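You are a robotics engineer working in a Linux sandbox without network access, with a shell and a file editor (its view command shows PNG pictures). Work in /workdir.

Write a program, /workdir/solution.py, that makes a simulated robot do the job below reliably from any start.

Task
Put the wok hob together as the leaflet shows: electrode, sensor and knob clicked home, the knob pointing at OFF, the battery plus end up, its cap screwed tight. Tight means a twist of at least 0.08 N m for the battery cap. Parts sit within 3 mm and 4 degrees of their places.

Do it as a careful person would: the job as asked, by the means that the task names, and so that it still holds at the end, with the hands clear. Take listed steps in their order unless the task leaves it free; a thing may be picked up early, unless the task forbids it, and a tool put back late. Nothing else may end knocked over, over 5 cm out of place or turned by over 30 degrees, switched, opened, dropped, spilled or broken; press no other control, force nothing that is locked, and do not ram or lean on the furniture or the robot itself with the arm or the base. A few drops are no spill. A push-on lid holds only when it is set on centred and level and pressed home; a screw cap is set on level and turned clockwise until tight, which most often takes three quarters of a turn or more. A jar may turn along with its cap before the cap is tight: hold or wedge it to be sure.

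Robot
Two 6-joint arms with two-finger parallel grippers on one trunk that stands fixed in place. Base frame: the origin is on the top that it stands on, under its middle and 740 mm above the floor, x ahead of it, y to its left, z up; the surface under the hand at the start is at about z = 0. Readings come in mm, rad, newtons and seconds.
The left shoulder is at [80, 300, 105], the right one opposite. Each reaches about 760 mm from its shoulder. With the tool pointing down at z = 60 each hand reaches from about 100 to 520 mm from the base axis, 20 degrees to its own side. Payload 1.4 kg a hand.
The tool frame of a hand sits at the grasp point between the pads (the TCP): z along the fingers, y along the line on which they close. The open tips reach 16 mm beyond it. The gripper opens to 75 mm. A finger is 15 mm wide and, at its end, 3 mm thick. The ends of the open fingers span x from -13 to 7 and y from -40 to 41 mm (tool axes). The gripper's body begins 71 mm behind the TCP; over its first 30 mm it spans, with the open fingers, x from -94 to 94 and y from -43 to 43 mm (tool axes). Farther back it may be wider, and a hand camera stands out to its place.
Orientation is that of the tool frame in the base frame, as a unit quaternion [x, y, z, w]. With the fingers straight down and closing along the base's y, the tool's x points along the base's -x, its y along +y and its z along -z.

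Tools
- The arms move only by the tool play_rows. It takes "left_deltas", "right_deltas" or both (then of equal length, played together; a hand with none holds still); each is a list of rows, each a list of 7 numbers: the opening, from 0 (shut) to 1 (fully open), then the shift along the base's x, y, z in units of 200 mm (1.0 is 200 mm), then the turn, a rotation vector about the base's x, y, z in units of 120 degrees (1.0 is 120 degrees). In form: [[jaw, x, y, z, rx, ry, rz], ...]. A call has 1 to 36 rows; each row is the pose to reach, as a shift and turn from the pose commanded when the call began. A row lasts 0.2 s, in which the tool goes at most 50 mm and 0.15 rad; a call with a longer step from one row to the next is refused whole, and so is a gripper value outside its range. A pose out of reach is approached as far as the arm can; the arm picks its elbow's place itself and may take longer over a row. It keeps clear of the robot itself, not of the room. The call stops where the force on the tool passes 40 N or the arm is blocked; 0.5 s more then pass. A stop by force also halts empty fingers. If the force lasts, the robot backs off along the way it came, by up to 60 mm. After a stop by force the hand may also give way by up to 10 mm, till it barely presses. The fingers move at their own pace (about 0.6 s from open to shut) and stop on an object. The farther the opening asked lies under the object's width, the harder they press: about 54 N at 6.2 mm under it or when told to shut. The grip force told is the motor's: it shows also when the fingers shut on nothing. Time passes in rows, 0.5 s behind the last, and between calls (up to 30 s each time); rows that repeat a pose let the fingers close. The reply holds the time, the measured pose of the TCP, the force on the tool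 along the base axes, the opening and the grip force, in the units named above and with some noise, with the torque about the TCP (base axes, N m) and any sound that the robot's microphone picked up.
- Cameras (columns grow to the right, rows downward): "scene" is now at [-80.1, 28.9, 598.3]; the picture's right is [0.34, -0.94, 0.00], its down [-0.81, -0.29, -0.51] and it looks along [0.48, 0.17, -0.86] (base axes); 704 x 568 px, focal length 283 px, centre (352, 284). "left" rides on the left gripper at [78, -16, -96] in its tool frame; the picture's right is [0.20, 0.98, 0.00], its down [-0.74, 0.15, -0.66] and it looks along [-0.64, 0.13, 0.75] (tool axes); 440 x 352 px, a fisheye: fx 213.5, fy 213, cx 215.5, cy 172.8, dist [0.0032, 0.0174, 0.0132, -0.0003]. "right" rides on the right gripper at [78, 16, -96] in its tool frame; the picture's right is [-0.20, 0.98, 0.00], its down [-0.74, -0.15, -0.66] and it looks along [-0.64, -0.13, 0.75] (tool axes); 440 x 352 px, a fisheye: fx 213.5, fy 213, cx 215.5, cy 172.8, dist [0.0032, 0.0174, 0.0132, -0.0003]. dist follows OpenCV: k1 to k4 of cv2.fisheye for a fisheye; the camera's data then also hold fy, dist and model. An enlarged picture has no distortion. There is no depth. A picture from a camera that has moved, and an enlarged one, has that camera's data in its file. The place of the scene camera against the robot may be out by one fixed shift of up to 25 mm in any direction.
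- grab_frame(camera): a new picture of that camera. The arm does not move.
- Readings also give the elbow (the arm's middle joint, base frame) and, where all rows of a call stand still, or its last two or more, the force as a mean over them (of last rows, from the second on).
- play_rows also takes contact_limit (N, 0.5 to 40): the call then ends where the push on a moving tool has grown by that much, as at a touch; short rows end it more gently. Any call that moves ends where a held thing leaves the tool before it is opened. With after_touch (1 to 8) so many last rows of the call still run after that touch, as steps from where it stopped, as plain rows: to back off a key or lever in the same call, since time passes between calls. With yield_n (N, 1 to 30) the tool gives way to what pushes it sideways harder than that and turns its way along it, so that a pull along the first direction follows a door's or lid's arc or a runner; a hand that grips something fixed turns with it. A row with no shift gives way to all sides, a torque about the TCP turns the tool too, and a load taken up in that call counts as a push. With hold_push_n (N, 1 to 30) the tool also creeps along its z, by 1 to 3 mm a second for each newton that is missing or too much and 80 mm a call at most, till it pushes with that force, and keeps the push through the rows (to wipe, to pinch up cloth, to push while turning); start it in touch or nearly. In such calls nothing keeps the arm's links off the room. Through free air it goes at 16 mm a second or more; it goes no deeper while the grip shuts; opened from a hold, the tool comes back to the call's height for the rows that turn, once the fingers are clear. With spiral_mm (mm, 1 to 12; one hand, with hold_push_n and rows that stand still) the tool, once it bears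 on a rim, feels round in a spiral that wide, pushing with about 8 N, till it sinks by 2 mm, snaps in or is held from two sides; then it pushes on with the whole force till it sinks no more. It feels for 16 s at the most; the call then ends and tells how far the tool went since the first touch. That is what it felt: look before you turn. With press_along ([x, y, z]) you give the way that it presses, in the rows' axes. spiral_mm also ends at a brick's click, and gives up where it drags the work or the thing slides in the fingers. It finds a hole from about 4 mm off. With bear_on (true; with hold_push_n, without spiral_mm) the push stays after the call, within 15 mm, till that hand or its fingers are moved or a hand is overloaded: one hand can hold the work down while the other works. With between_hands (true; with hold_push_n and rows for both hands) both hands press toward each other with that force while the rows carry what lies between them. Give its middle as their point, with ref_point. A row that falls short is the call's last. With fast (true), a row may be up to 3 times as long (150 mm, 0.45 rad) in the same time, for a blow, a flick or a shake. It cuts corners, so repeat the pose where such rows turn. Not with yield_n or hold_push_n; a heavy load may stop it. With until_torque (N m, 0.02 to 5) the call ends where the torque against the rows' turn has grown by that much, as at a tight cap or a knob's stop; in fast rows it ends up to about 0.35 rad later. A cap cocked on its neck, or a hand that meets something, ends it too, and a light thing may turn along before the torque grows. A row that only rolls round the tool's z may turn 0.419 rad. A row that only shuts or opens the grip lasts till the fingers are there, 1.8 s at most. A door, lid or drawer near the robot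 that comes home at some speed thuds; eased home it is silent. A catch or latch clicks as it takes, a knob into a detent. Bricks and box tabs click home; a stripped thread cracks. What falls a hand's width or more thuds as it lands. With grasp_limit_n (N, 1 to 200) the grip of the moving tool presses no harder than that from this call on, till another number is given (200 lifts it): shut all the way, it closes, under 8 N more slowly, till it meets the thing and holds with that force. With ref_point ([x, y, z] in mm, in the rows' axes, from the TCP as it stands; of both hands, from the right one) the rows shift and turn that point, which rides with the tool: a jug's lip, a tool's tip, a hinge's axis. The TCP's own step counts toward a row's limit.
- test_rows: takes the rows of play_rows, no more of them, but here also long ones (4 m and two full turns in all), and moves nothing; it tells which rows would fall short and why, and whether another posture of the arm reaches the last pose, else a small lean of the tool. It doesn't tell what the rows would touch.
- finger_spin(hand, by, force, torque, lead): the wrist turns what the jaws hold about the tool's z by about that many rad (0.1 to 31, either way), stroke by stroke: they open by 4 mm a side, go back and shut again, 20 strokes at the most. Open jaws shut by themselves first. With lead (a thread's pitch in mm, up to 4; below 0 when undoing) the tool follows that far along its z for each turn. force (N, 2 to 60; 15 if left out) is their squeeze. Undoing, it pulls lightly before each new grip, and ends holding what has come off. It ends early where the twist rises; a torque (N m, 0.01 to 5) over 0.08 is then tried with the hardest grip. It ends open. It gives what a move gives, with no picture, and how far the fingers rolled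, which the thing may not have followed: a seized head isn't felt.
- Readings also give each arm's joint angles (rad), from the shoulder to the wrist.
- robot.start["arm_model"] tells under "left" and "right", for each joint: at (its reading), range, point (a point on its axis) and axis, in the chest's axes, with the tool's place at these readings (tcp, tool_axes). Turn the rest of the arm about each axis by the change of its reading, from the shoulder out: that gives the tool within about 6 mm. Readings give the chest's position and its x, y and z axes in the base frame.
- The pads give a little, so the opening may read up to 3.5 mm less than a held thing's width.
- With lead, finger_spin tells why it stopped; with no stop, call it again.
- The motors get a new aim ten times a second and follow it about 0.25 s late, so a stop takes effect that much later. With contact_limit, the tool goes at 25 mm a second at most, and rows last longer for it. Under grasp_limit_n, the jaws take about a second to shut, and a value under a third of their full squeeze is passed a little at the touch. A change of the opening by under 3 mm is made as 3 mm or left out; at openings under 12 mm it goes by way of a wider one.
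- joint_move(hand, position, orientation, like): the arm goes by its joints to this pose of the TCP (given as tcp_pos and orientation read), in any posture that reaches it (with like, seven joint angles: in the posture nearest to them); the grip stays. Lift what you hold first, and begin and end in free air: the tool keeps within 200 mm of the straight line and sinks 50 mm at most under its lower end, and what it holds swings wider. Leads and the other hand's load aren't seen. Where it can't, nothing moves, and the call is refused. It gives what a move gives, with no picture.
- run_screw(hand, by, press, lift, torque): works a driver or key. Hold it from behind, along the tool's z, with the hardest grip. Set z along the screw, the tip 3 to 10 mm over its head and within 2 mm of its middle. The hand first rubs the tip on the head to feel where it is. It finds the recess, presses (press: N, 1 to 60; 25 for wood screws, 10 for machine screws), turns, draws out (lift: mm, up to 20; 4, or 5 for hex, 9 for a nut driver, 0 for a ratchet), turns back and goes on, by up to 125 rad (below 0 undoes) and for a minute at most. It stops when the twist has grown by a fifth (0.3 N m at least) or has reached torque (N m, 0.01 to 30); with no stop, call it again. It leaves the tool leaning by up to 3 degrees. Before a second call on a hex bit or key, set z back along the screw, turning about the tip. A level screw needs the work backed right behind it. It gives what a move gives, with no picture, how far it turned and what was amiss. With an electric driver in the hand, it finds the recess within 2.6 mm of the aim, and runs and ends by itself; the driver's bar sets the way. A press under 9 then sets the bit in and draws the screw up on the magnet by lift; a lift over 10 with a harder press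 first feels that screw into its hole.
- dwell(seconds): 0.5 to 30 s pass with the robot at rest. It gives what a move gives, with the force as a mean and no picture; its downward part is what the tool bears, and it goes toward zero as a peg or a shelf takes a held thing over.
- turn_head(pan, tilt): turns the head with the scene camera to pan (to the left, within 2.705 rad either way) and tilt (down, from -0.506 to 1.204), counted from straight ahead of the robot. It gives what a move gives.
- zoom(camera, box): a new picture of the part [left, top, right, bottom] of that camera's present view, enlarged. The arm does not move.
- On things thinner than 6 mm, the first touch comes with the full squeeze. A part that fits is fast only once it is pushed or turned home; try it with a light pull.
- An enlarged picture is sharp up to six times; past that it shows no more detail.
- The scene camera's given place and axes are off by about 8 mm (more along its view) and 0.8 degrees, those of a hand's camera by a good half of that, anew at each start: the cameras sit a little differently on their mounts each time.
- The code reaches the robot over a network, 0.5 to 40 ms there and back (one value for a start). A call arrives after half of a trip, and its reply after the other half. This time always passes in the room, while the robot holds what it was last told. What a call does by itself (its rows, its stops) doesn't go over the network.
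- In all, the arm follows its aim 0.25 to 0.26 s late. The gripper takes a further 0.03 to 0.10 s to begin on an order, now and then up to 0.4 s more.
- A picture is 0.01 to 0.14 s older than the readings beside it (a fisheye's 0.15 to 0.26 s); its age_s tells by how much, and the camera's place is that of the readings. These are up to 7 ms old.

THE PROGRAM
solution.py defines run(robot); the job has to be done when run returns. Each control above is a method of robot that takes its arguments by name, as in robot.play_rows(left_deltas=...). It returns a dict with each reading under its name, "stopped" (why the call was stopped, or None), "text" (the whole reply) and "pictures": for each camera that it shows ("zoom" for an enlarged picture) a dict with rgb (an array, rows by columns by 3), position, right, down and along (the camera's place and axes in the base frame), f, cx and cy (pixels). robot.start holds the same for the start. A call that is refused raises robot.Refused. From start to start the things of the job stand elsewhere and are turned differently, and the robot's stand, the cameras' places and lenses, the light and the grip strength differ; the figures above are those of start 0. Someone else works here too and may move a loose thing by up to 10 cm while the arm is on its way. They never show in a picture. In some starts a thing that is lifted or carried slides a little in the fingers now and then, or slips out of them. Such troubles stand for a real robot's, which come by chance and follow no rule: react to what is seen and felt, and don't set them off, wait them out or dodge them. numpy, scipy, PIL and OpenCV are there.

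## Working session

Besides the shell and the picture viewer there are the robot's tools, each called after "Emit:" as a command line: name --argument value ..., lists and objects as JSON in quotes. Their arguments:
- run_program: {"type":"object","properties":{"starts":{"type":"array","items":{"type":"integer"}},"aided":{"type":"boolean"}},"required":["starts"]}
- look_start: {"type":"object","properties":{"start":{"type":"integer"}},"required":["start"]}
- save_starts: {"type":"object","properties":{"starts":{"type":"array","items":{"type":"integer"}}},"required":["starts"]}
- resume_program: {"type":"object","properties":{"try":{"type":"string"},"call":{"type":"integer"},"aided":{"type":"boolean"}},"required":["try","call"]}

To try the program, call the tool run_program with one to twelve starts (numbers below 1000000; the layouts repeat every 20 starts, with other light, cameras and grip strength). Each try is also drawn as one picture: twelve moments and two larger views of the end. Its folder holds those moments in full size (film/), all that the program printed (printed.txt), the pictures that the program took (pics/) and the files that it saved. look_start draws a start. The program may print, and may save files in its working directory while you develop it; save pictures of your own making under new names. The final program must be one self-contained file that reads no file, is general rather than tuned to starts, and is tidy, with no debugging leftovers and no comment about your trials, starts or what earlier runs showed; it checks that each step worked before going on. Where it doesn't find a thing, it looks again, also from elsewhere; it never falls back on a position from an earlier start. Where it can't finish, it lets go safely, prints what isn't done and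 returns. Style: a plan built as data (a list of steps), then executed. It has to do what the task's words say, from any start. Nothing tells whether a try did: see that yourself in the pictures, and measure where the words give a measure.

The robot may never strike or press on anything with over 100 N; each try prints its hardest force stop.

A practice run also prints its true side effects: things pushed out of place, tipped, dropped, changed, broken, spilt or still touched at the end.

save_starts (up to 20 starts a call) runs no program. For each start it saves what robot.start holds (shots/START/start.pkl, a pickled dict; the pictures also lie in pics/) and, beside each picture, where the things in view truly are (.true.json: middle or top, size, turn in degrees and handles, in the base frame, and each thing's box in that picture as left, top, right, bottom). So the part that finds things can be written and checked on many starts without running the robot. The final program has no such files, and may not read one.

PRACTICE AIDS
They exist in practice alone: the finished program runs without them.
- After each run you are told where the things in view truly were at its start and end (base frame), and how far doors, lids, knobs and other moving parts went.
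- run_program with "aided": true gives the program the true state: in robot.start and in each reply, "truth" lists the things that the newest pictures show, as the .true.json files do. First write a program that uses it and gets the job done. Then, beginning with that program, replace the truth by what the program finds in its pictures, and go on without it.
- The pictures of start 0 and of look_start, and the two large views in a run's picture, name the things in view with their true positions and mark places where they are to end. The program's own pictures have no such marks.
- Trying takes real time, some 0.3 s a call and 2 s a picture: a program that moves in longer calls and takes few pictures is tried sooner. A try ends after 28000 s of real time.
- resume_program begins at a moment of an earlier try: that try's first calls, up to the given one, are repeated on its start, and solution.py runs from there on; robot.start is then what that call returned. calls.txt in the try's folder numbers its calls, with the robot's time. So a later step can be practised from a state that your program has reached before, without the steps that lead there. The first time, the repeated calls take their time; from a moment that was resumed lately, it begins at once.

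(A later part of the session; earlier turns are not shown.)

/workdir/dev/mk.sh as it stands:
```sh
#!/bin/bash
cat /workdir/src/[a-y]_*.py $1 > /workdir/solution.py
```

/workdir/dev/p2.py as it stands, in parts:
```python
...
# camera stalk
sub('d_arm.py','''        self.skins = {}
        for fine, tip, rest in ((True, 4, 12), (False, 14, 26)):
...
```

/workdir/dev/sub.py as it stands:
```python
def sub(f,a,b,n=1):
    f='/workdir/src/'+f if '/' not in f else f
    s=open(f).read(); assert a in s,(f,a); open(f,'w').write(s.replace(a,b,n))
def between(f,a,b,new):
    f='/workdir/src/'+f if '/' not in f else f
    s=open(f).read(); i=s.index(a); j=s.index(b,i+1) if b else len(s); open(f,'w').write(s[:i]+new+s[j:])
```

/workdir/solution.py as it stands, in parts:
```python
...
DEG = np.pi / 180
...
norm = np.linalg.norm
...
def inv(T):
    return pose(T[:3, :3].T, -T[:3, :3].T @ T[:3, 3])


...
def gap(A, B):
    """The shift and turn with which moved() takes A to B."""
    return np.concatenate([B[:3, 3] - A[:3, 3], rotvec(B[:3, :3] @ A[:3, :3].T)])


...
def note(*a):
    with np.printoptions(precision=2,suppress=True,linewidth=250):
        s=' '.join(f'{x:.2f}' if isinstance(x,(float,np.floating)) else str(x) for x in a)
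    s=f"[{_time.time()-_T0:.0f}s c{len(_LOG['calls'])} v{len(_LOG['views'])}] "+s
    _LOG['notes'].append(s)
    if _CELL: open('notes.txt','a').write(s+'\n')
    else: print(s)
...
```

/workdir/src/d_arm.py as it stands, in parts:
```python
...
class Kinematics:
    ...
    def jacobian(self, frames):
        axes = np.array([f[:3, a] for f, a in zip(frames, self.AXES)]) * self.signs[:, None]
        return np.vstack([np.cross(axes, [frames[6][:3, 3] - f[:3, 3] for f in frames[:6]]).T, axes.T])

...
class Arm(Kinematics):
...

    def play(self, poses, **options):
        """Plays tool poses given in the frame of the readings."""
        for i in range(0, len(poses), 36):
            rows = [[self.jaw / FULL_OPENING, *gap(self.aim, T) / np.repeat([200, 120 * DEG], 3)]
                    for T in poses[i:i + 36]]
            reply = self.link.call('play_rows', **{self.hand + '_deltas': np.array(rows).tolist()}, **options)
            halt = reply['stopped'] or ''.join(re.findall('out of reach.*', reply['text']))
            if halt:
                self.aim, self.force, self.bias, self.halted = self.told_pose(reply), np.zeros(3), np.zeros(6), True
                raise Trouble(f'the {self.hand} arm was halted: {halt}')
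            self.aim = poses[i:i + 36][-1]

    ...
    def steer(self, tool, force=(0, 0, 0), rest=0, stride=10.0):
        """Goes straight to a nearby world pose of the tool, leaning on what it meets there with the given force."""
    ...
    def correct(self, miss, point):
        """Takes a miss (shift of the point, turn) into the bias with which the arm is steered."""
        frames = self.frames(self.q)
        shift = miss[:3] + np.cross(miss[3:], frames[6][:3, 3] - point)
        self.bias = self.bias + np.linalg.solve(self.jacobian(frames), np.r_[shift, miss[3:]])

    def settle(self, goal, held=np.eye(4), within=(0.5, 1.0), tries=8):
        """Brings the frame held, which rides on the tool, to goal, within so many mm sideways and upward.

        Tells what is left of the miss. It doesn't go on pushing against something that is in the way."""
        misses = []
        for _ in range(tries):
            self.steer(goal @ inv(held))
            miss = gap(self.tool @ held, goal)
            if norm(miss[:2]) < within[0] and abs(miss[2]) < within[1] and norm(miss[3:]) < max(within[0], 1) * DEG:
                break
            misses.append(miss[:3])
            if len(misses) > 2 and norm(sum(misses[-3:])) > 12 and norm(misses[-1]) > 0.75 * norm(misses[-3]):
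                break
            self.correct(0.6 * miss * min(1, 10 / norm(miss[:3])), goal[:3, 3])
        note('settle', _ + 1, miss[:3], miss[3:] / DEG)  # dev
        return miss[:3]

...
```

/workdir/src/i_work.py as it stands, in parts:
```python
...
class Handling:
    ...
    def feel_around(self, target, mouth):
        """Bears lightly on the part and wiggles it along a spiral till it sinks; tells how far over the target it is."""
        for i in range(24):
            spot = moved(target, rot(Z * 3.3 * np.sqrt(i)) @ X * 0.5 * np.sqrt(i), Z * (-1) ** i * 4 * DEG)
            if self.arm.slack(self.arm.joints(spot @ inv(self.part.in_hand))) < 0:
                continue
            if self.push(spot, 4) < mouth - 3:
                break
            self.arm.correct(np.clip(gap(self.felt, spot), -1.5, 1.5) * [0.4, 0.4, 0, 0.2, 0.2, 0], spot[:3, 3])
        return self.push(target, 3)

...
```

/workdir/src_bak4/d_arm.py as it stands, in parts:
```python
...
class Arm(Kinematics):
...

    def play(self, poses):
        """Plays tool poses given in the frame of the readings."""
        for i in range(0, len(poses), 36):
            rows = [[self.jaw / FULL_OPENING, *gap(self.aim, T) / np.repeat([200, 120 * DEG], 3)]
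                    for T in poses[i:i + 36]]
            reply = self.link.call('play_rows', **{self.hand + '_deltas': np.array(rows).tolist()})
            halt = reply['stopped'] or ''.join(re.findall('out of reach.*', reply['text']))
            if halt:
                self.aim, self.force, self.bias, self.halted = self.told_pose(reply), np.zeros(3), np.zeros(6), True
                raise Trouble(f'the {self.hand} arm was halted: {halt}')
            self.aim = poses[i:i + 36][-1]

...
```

```bash
cd /workdir/dev; python - <<'EOF'
from sub import *
sub('d_arm.py','def play(self, poses, **options):','def play(self, poses):')
sub('d_arm.py',"np.array(rows).tolist()}, **options)","np.array(rows).tolist()})")
sub('d_arm.py','''        self.bias = self.bias + np.linalg.solve(self.jacobian(frames), np.r_[shift, miss[3:]])
''','''        J = self.jacobian(frames)
        bias = self.bias + np.linalg.solve(J, np.r_[shift, miss[3:]])
        self.bias = bias / max(1, norm(J[:3] @ bias) / 20)
''')
sub('d_arm.py','within=(0.5, 1.0), tries=8):','within=(0.5, 1.0)):')
sub('d_arm.py','''        for _ in range(tries):
            self.steer(goal @ inv(held))
            miss = gap(self.tool @ held, goal)
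            if norm(miss[:2]) < within[0] and abs(miss[2]) < within[1] and norm(miss[3:]) < max(within[0], 1) * DEG:
                break
''','''        for leniency in np.maximum(1, 0.2 * np.arange(1, 13)):
            self.steer(goal @ inv(held))
            miss = gap(self.tool @ held, goal)
            if max(norm(miss[:2]) / within[0], abs(miss[2]) / within[1], norm(miss[3:]) / DEG / max(within[0], 1)) < leniency:
                break
''')
sub('d_arm.py',"note('settle', _ + 1,","note('settle', len(misses),")
sub('i_work.py',"@ X * 0.5 * np.sqrt(i)","@ X * 0.45 * np.sqrt(i)")
EOF
grep -n "tries=" ../src/*.py; cat > fin.sh <<'EOF'
#!/bin/bash
cat /workdir/src/[a-j]_*.py | grep -v '# dev$' > /workdir/solution.py
python -m py_compile /workdir/solution.py && rm -rf /workdir/__pycache__
grep -nE '\bnote\(|_LOG|_true|\.tag\b' /workdir/solution.py
wc -l /workdir/solution.py; awk 'length>125{print FILENAME": "FNR": "length}' /workdir/solution.py
EOF
chmod +x fin.sh; ./fin.sh; head -40 ../solution.py; python -m pyflakes ../solution.py 2>&1 | head
```

```text
2235 /workdir/solution.py
/workdir/solution.py: 297: 128
/workdir/solution.py: 298: 130
/workdir/solution.py: 820: 126
/workdir/solution.py: 1421: 128
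/workdir/solution.py: 1426: 129
/workdir/solution.py: 1541: 128
/workdir/solution.py: 1784: 128
"""Assembles the wok hob: finds each part with the cameras, carries it to its seat and checks it there."""
import itertools
import re
from contextlib import suppress
from dataclasses import dataclass, field, replace

import cv2
import numpy as np
from scipy.linalg import block_diag
from scipy.spatial import ConvexHull
from scipy.spatial.transform import Rotation

# ---------------------------------------------------------------- poses (mm, rad)

DEG = np.pi / 180
X, Y, Z = np.eye(3)
norm = np.linalg.norm


def unit(v):
    v = np.asarray(v, float)
    return v / (norm(v, axis=-1, keepdims=True) + 1e-12)


def rot(vector):
    return cv2.Rodrigues(np.asarray(vector, float))[0]


def rotvec(R):
    v = np.array([R[2, 1] - R[1, 2], R[0, 2] - R[2, 0], R[1, 0] - R[0, 1]]) / 2
    s, c = norm(v), (R[0, 0] + R[1, 1] + R[2, 2] - 1) / 2
    if c < -0.99:
        return Rotation.from_matrix(R).as_rotvec()
    return v if s < 1e-9 else v * np.arctan2(s, c) / s


def pose(R=None, p=(0, 0, 0)):
    T = np.eye(4)
    if R is not None:
        T[:3, :3] = R
python3.13: No module named pyflakes
```

```bash
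cd /workdir; cat src/g_search.py
```

```text
# ---------------------------------------------------------------- searching for parts

# Ranges of lightness, redness and blueness, as logarithms against the colour of the board's wood.
PAINTS = {'black': ((-3, -0.1), (-0.23, -0.08), (0.24, 0.45)), 'white': ((-0.1, 1.2), (-0.24, -0.12), (0.21, 0.38)),
          'brass': ((-0.8, 0.9), (-0.13, 0.2), (-0.65, -0.24)), 'copper': ((-0.9, 0.5), (0.15, 0.5), (-0.62, -0.06)),
          'green': ((-1, 0.3), (-0.95, -0.35), (-0.3, 0.1)), 'red': ((-1.3, -0.2), (0.55, 1.1), (0.08, 0.34)),
          'steel': ((-0.35, 0.5), (-0.2, -0.1), (0.175, 0.27))}
CLEAR_FIT, FAIR_FIT = 0.8, 0.6
WORK_AREA = np.array([(-330.0, -480), (210, 520)])


def likeness(rgb, wood, paint):
    """How much colours look like a paint, from 0 to 1."""
    r, g, b = np.moveaxis(np.log((rgb + 8) / np.float32(wood + 8)), -1, 0)
    result = 1
    for value, (low, high), soft in zip((g, r - g, b - g - 0.1 * np.minimum(g, 0)), PAINTS[paint], (0.2, 0.06, 0.04)):
        result = result * np.clip(1 + np.minimum(value - low, high - value) / soft, 0, 1)
    return result


class Survey:
    """A plan view of some of the work area, in which parts are looked for by their colours and shapes."""

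    def __init__(self, cell, camera, around=None, radius=0, tile=200):
        low, high = WORK_AREA if around is None else np.clip([around[:2] - radius, around[:2] + radius], *WORK_AREA)
        high = np.maximum(high, low + 40)
        middles = grid(low, high, np.ceil((high - low) / tile).astype(int)).reshape(-1, 2)
        views = [cell.look(camera, (*middle, 12), 0.62 * tile) for middle in middles]
        views = [view for view in views if view] or [cell.look(camera, apply(cell.camera_pose(camera), 100 * Z), 100)]
        self.view = view = stitch(views, low, high)
        self.cell, self.robot, wood = cell, views[0].robot, np.median(cell.wood[camera], 0)
        self.eye, self.small = view.T[:3, 3], view.shrunk(2)
        self.grain = grain(self.small)
        self.paints = {paint: likeness(self.small, wood, paint) * self.small.any(2) for paint in PAINTS}
        self.rays = view.rays(grid((0, 0), view.size, view.size // 4))
        x, y, _ = np.moveaxis(view.on_level(grid((0, 0), view.size, view.size // 4), 12), -1, 0)
        on_case = cast([(HOB[:1], cell.hob)], self.eye, self.rays.reshape(-1, 3))[1].reshape(x.shape) == 0
        self.unexplained = np.float32(on_case | (x < 160))
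        self.explain(self.robot + cell.feet() + [(HOB[2:], cell.hob)] + cell.pieces())

    def explain(self, things):
        which = cast(things, self.eye, self.rays.reshape(-1, 3))[1].reshape(self.unexplained.shape)
        self.unexplained *= cv2.erode(np.float32(which < 0), np.ones((3, 3)))

    def spots(self, part):
        """Pixels at which there is a patch of the part's colour and size, the likeliest first."""
        paint, n = part.solids[0].paint, int(part.reach / 2) + 5
        rays = unit(np.insert(grid((-2 * n - 1,) * 2, (2 * n + 1,) * 2, (2 * n + 1,) * 2), 2, -2000, axis=2))
        own = [i for i, solid in enumerate(part.solids) if solid.paint == paint]
        shadow = np.mean([np.isin(cast([(part.solids, T @ spin @ pose(p=-part.middle))], 2000 * Z, rays.reshape(-1, 3))[1], own)
                          for T in part.attitudes()[0] for spin in turns(1 if part.round else 7)], 0).reshape(rays.shape[:2])
        kernel = np.float32(shadow / shadow.sum() - (shadow == 0) / (shadow == 0).sum())
        patches = cv2.resize(self.paints[paint], self.unexplained.shape[::-1], interpolation=cv2.INTER_AREA)
        score = cv2.filter2D(patches * self.unexplained, -1, kernel, borderType=cv2.BORDER_CONSTANT)
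        return [4 * p + 2 for p in peaks(score, int(4 + part.reach / 3))[:int(2 + 110 / part.reach)] if score[p[1], p[0]] > 0.15]

    def overlap(self, part, T, blockers, reach):
        """How well the part's colours cover those in the picture, for each shift up to reach, and how much of it shows."""
        corners = self.view.pixels(apply(T, part.hull))
        pixels = grid(corners.min(0) - 16, corners.max(0) + 16, [int(26 + part.reach / 4)] * 2).reshape(-1, 2)
        rays = self.view.rays(pixels)
        depth, which = cast([(part.solids, T)], self.eye, rays)
        shows = (depth < cast(blockers, self.eye, rays)[0]) & self.view.shows(pixels)
        paints = np.array([s.paint for s in part.solids])[which]
        around = (which < 0) & (sample(self.unexplained, pixels[None] / 4)[0] > 0.5)
        right, area = np.zeros((2, 2 * reach + 1, 2 * reach + 1))
        for paint in sorted({s.paint for s in part.solids}):
            own, main = shows & (paints == paint), paint == part.solids[0].paint
            right += shifted_sums(self.paints[paint], pixels[own] / 2, np.full(own.sum(), 2 - main), reach)
            area += own.sum() * (2 - main)
            if main or paint == 'copper':
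                area += shifted_sums(self.paints[paint], pixels[around] / 2, np.full(around.sum(), 0.7), reach)
        return right / np.maximum(area, 1), shows.sum() / max((which >= 0).sum(), 1)

    def trace(self, part, T, blockers):
        C = inv(self.view.T)
        return Trace(self.view, part.solids, C @ T, [(s, C @ P) for s, P in blockers])

    def slide(self, part, T, blockers, reach):
        """The best match, and the pose with it, as a part at T is shifted by up to reach mm."""
        score = self.overlap(part, T, blockers, reach)[0]
        score *= 0.3 + np.maximum(self.trace(part, T, blockers).agreement(self.grain, 2, reach), 0)
        centre = apply(T, part.middle)
        there = self.view.on_level(self.view.pixels(centre) + 2 * (peaks(score, 1)[0] - reach), centre[2])
        return score.max(), moved(T, there - centre)

    def grounded(self, part, T):
        """The pose along the line of sight at which the part rests on what is under it."""
        centre = apply(T, part.middle)
        way = unit(self.eye - centre)
        shifts = np.outer(np.arange(-40, 60, 0.5), way)
        points = apply(T, np.vstack([part.points, part.hull])) + shifts[:, None]
        room = np.minimum(distance(self.cell.things([part]) + [(UNDER_BOARD, WORLD)], points, 3), points[..., 2]).min(1)
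        free = (room[:-1] > -0.2) | ((room[:-1] > -2) & (room[1:] < room[:-1] + 0.03))
        return moved(T, shifts[free.argmax()]) if free.any() else T

    def refine(self, part, T, blockers, sunk=False):
        """How well the part fits the picture near T, from 0 to 1, and its pose there."""
        C = inv(self.view.T)
        lean = 1 if abs(T[2, 2]) > 0.999 else 3 if abs(T[2, 2]) < 0.01 else 12
        for reaches in ((8, 5), (4, 3)):
            about = pose(p=apply(T, part.middle))
            sight = Sight(self.view, part.solids, lambda x: C @ about @ nudge(x) @ inv(about) @ T,
                          lambda x: [(s, C @ P) for s, P in blockers])
            fit = fit_edges([sight], np.r_[[1 if sunk else 5] * 2, 0.3, lean * DEG, lean * DEG, 12 * DEG], reaches=reaches)
            T = self.view.T @ sight.place(fit.x)
            T = T if sunk else self.grounded(part, T)
        colour, seen = self.overlap(part, T, blockers, 0)
        trace = self.trace(part, T, blockers)
        borne = trace.support() - 0.5
        edges = 0.5 + borne @ np.where(trace.outline, 1, 0.5) / max(trace.outline.sum(), 20)
        favour = 0.06 * sunk + 0.05 * (T[2, 2] < -0.99) - 0.003 * lean     # for poses that plainer ones can mimic
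        return edges * min(1, colour.item() + 0.15) * np.clip(3 * seen - 0.8, 0, 1) + favour, T

    def identify(self, part, pixel, attitudes):
        """The best fit of a part, in one of the attitudes, around a pixel."""
        ray, blockers = self.view.rays(pixel), self.cell.things([part])
        ground = self.eye[2] + ray[2] * min(cast(blockers, self.eye, ray[None])[0][0], -self.eye[2] / ray[2])
        blockers = [([s], P) for solids, P in blockers + self.robot for s in solids
                    if norm(np.cross(apply(P, s.centre) - self.eye, ray)) < s.reach + part.reach + 15]
        tries = []
        for T in attitudes:
            height = ground - apply(T, part.hull - part.middle)[:, 2].min()
            T = moved(T, self.view.on_level(pixel, height)) @ pose(p=-part.middle)
            tries.append(self.slide(part, T, blockers, int(7 + part.reach / 5)))
        nests = [pose(p=hole) for hole in HOLDER_HOLES if part.radius < 8] + [part.seat] * (part.seat is not None)
        fits = [self.refine(part, T, blockers, sunk=True) for T in nests
                if norm(self.view.pixels(apply(T, part.middle)) - pixel) < 30]
        for _, T in sorted((t for t in tries if t[0] > 0.22), key=first, reverse=True)[:3]:
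            if not part.round:
                T = max((self.slide(part, T @ spin, blockers, 4) for spin in turns(20 * part.symmetry)[:20]), key=first)[1]
            if abs(T[2, 2]) < 0.9:
                T = max((self.slide(part, moved(T, turn=Z * yaw * DEG), blockers, 4) for yaw in (-8, 0, 8)), key=first)[1]
            fits.append(self.refine(part, T, blockers))
        return max(fits, key=first, default=(0.0, None))

    def find(self, parts, least):
        """Gives a pose to each of the parts that the view shows; the clearest cases are settled first."""
        best = {part: (0.0, None) for part in parts}

        def accept(part, enough):
            quality, T = best[part]
            if quality > 0 and np.mean(distance(self.cell.pieces(), apply(T, part.points), 5) < 2) > 0.5:
                best[part] = 0.0, None
            elif quality > enough:
                part.T = part.tidy(T)
                self.explain([(part.solids, T)])
                note('found', part.name, group, quality, part.centre, np.arccos(T[2, 2]) / DEG, 'true', _true(part.name))  # dev

        for group in range(3):
            for part in sorted((p for p in parts if p.T is None), key=lambda p: -p.reach):
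                for attitudes, pixel in itertools.product(part.attitudes()[group:group + 1], self.spots(part)):
                    if best[part][0] <= CLEAR_FIT:
                        best[part] = max(best[part], self.identify(part, pixel, attitudes), key=first)
                accept(part, CLEAR_FIT)
        for part in sorted((p for p in parts if p.T is None), key=lambda p: -best[p][0]):
            accept(part, least)

    def misses(self, part):
        """Whether the place where the part was is in plain view and the part isn't there."""
        colour, seen = self.overlap(part, part.T, self.cell.things([part]) + self.robot, 2)
        return seen > 0.9 and colour.max() < 0.45


def lookouts(cell, near):
    """Brings the hands' cameras over the work area, first where the head camera doesn't see, and surveys from there."""
    points = np.insert(grid((-300, -410), (150, 450), (18, 34)).reshape(-1, 2), 2, 14, axis=1)
    eye, parked = cell.lenses['scene'].T[:3, 3], [thing for arm in cell.arms.values() for thing in arm.bulk()]
    points = points[distance(cell.things() + parked + cell.feet(), points + 20 * Z, 20) > 12]
    hidden = cast(cell.things() + parked, eye, unit(points - eye))[0] < norm(points - eye, axis=1)
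    urge = (hidden * np.where(points[:, 0] < -130, 1, 0.3) + 0.01) * (1 + 5 * sum(norm(points - p, axis=1) < 130 for p in near))
    close = norm(points[:, None] - points, axis=2) < 85
    while urge.any():
        group = close[np.argmax(close @ urge)]
        target, urge[group] = np.average(points[group], 0, urge[group]), 0
        for arm in sorted(cell.arms.values(), key=lambda a: norm(apply(a.base(), a.foot) - target)):
            cell.park(cell.other(arm))
            options = cell.viewpoints(arm, target, (240, 290), (55, 70, 85), 110)
            eyes = (arm.frames(options)[6] @ arm.mount())[:, :3, 3]
            costs = norm(options - arm.q, axis=1) / 10 - unit(eyes - target)[:, 2]
            q = next((q for q in options[np.argsort(costs)[:3]] if cell.route(arm, q, arm.opening)), None)
            if q is not None:
                cell.travel(arm, q)
                yield Survey(cell, arm.hand, target, 125, 125)
                break


def search(cell, parts, patience=99):
    """Looks for parts: near where they were, then everywhere with the arms away, then from so many lookouts."""
    near = [part.last_seen for part in parts if part.last_seen is not None]

    def surveys():
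        for spot in near:
            yield Survey(cell, 'scene', spot, 190)
        for arm in cell.arms.values():
            cell.park(arm)
        yield Survey(cell, 'scene')
        yield from itertools.islice(lookouts(cell, near), patience)

    for number, survey in enumerate(surveys()):
        survey.find(parts, FAIR_FIT if number >= len(near) else CLEAR_FIT)
        if all(part.T is not None for part in parts):
            return


def locate_hob(cell, widely):
    """How well the head camera makes out the hob, and the hob's pose."""
    view = cell.look('scene', apply(cell.hob, HOB[0].corners), 110 if widely else 15)
    C, middle, guesses, found = inv(view.T), apply(cell.hob, 72 * Z), [cell.hob], []
    blockers = [(s, C @ P) for s, P in view.robot + cell.pieces()]
    for yaw in range(-30, 31, 6) if widely else ():
        T = moved(cell.hob, turn=Z * yaw * DEG)
        shift, = Trace(view, HOB, C @ T).slides(120 * view.focal[0] / norm(middle - view.T[:3, 3]))
        guesses.append(moved(T, view.on_level(view.pixels(middle) + shift, 72) - middle))
    for T in guesses:
        sight = Sight(view, HOB, lambda x: C @ T @ nudge(x), lambda x: blockers)
        fit = fit_edges([sight], (10, 10, 0.001, 1e-6, 1e-6, 0.1), reaches=(10, 5, 3))
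        found.append((fit.share * min(1, sum(fit.counts) / 80), T @ nudge(fit.x)))
    return max(found, key=first)


def follow_hob(cell):
    """Makes sure that the hob stands where it stood, or else gives it and its seated parts their new poses."""
    def shifted(T):
        return norm(apply(T, HOB[0].corners) - apply(cell.hob, HOB[0].corners), axis=1).max() > 1.5

    share, T = locate_hob(cell, False)
    note('HOB', share, gap(WORLD, T) * [1, 1, 1, 57, 57, 57])  # dev
    if share < 0.6 or shifted(T):
        for arm in cell.arms.values():
            cell.park(arm)
        share, T = locate_hob(cell, True)
        note('HOB WIDE', share, gap(WORLD, T) * [1, 1, 1, 57, 57, 57])  # dev
        if share > 0.6 and shifted(T):
            before, cell.hob = cell.hob, T
            cell.hob = locate_hob(cell, False)[1]
            for part in (p for p in cell.parts.values() if p.seated):
                part.T = cell.hob @ inv(before) @ part.T


def review(cell):
    """Makes sure that the loose parts are still where they were seen, and finds those that aren't."""
    follow_hob(cell)
    survey, parts = Survey(cell, 'scene', tile=540), cell.parts.values()
    lost = [p for p in parts if p.T is None and p.last_seen is not None]
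    gone = [p for p in parts if p.T is not None and not p.fast and survey.misses(p)
            and not (p.seated and (lost or confirmed(cell, p)))]
    seats = {part: part.T for part in gone if part.seated}
    for part in gone:
        note('GONE', part.name, part.centre, _true(part.name))  # dev
        part.lose()
    if gone:
        search(cell, lost + gone, 3)
    for part in (p for p in seats if p.T is None):
        part.T, part.seated = seats[part], True
```

```bash
cd /workdir; ls runs/018_start3 | head; cd dev; ./mk.sh; grep -n "truth" ../src/[a-j]*.py | head
```

```text
calls.txt
film
film.png
log.pkl
notes.txt
pics
printed.txt
solution.py
```

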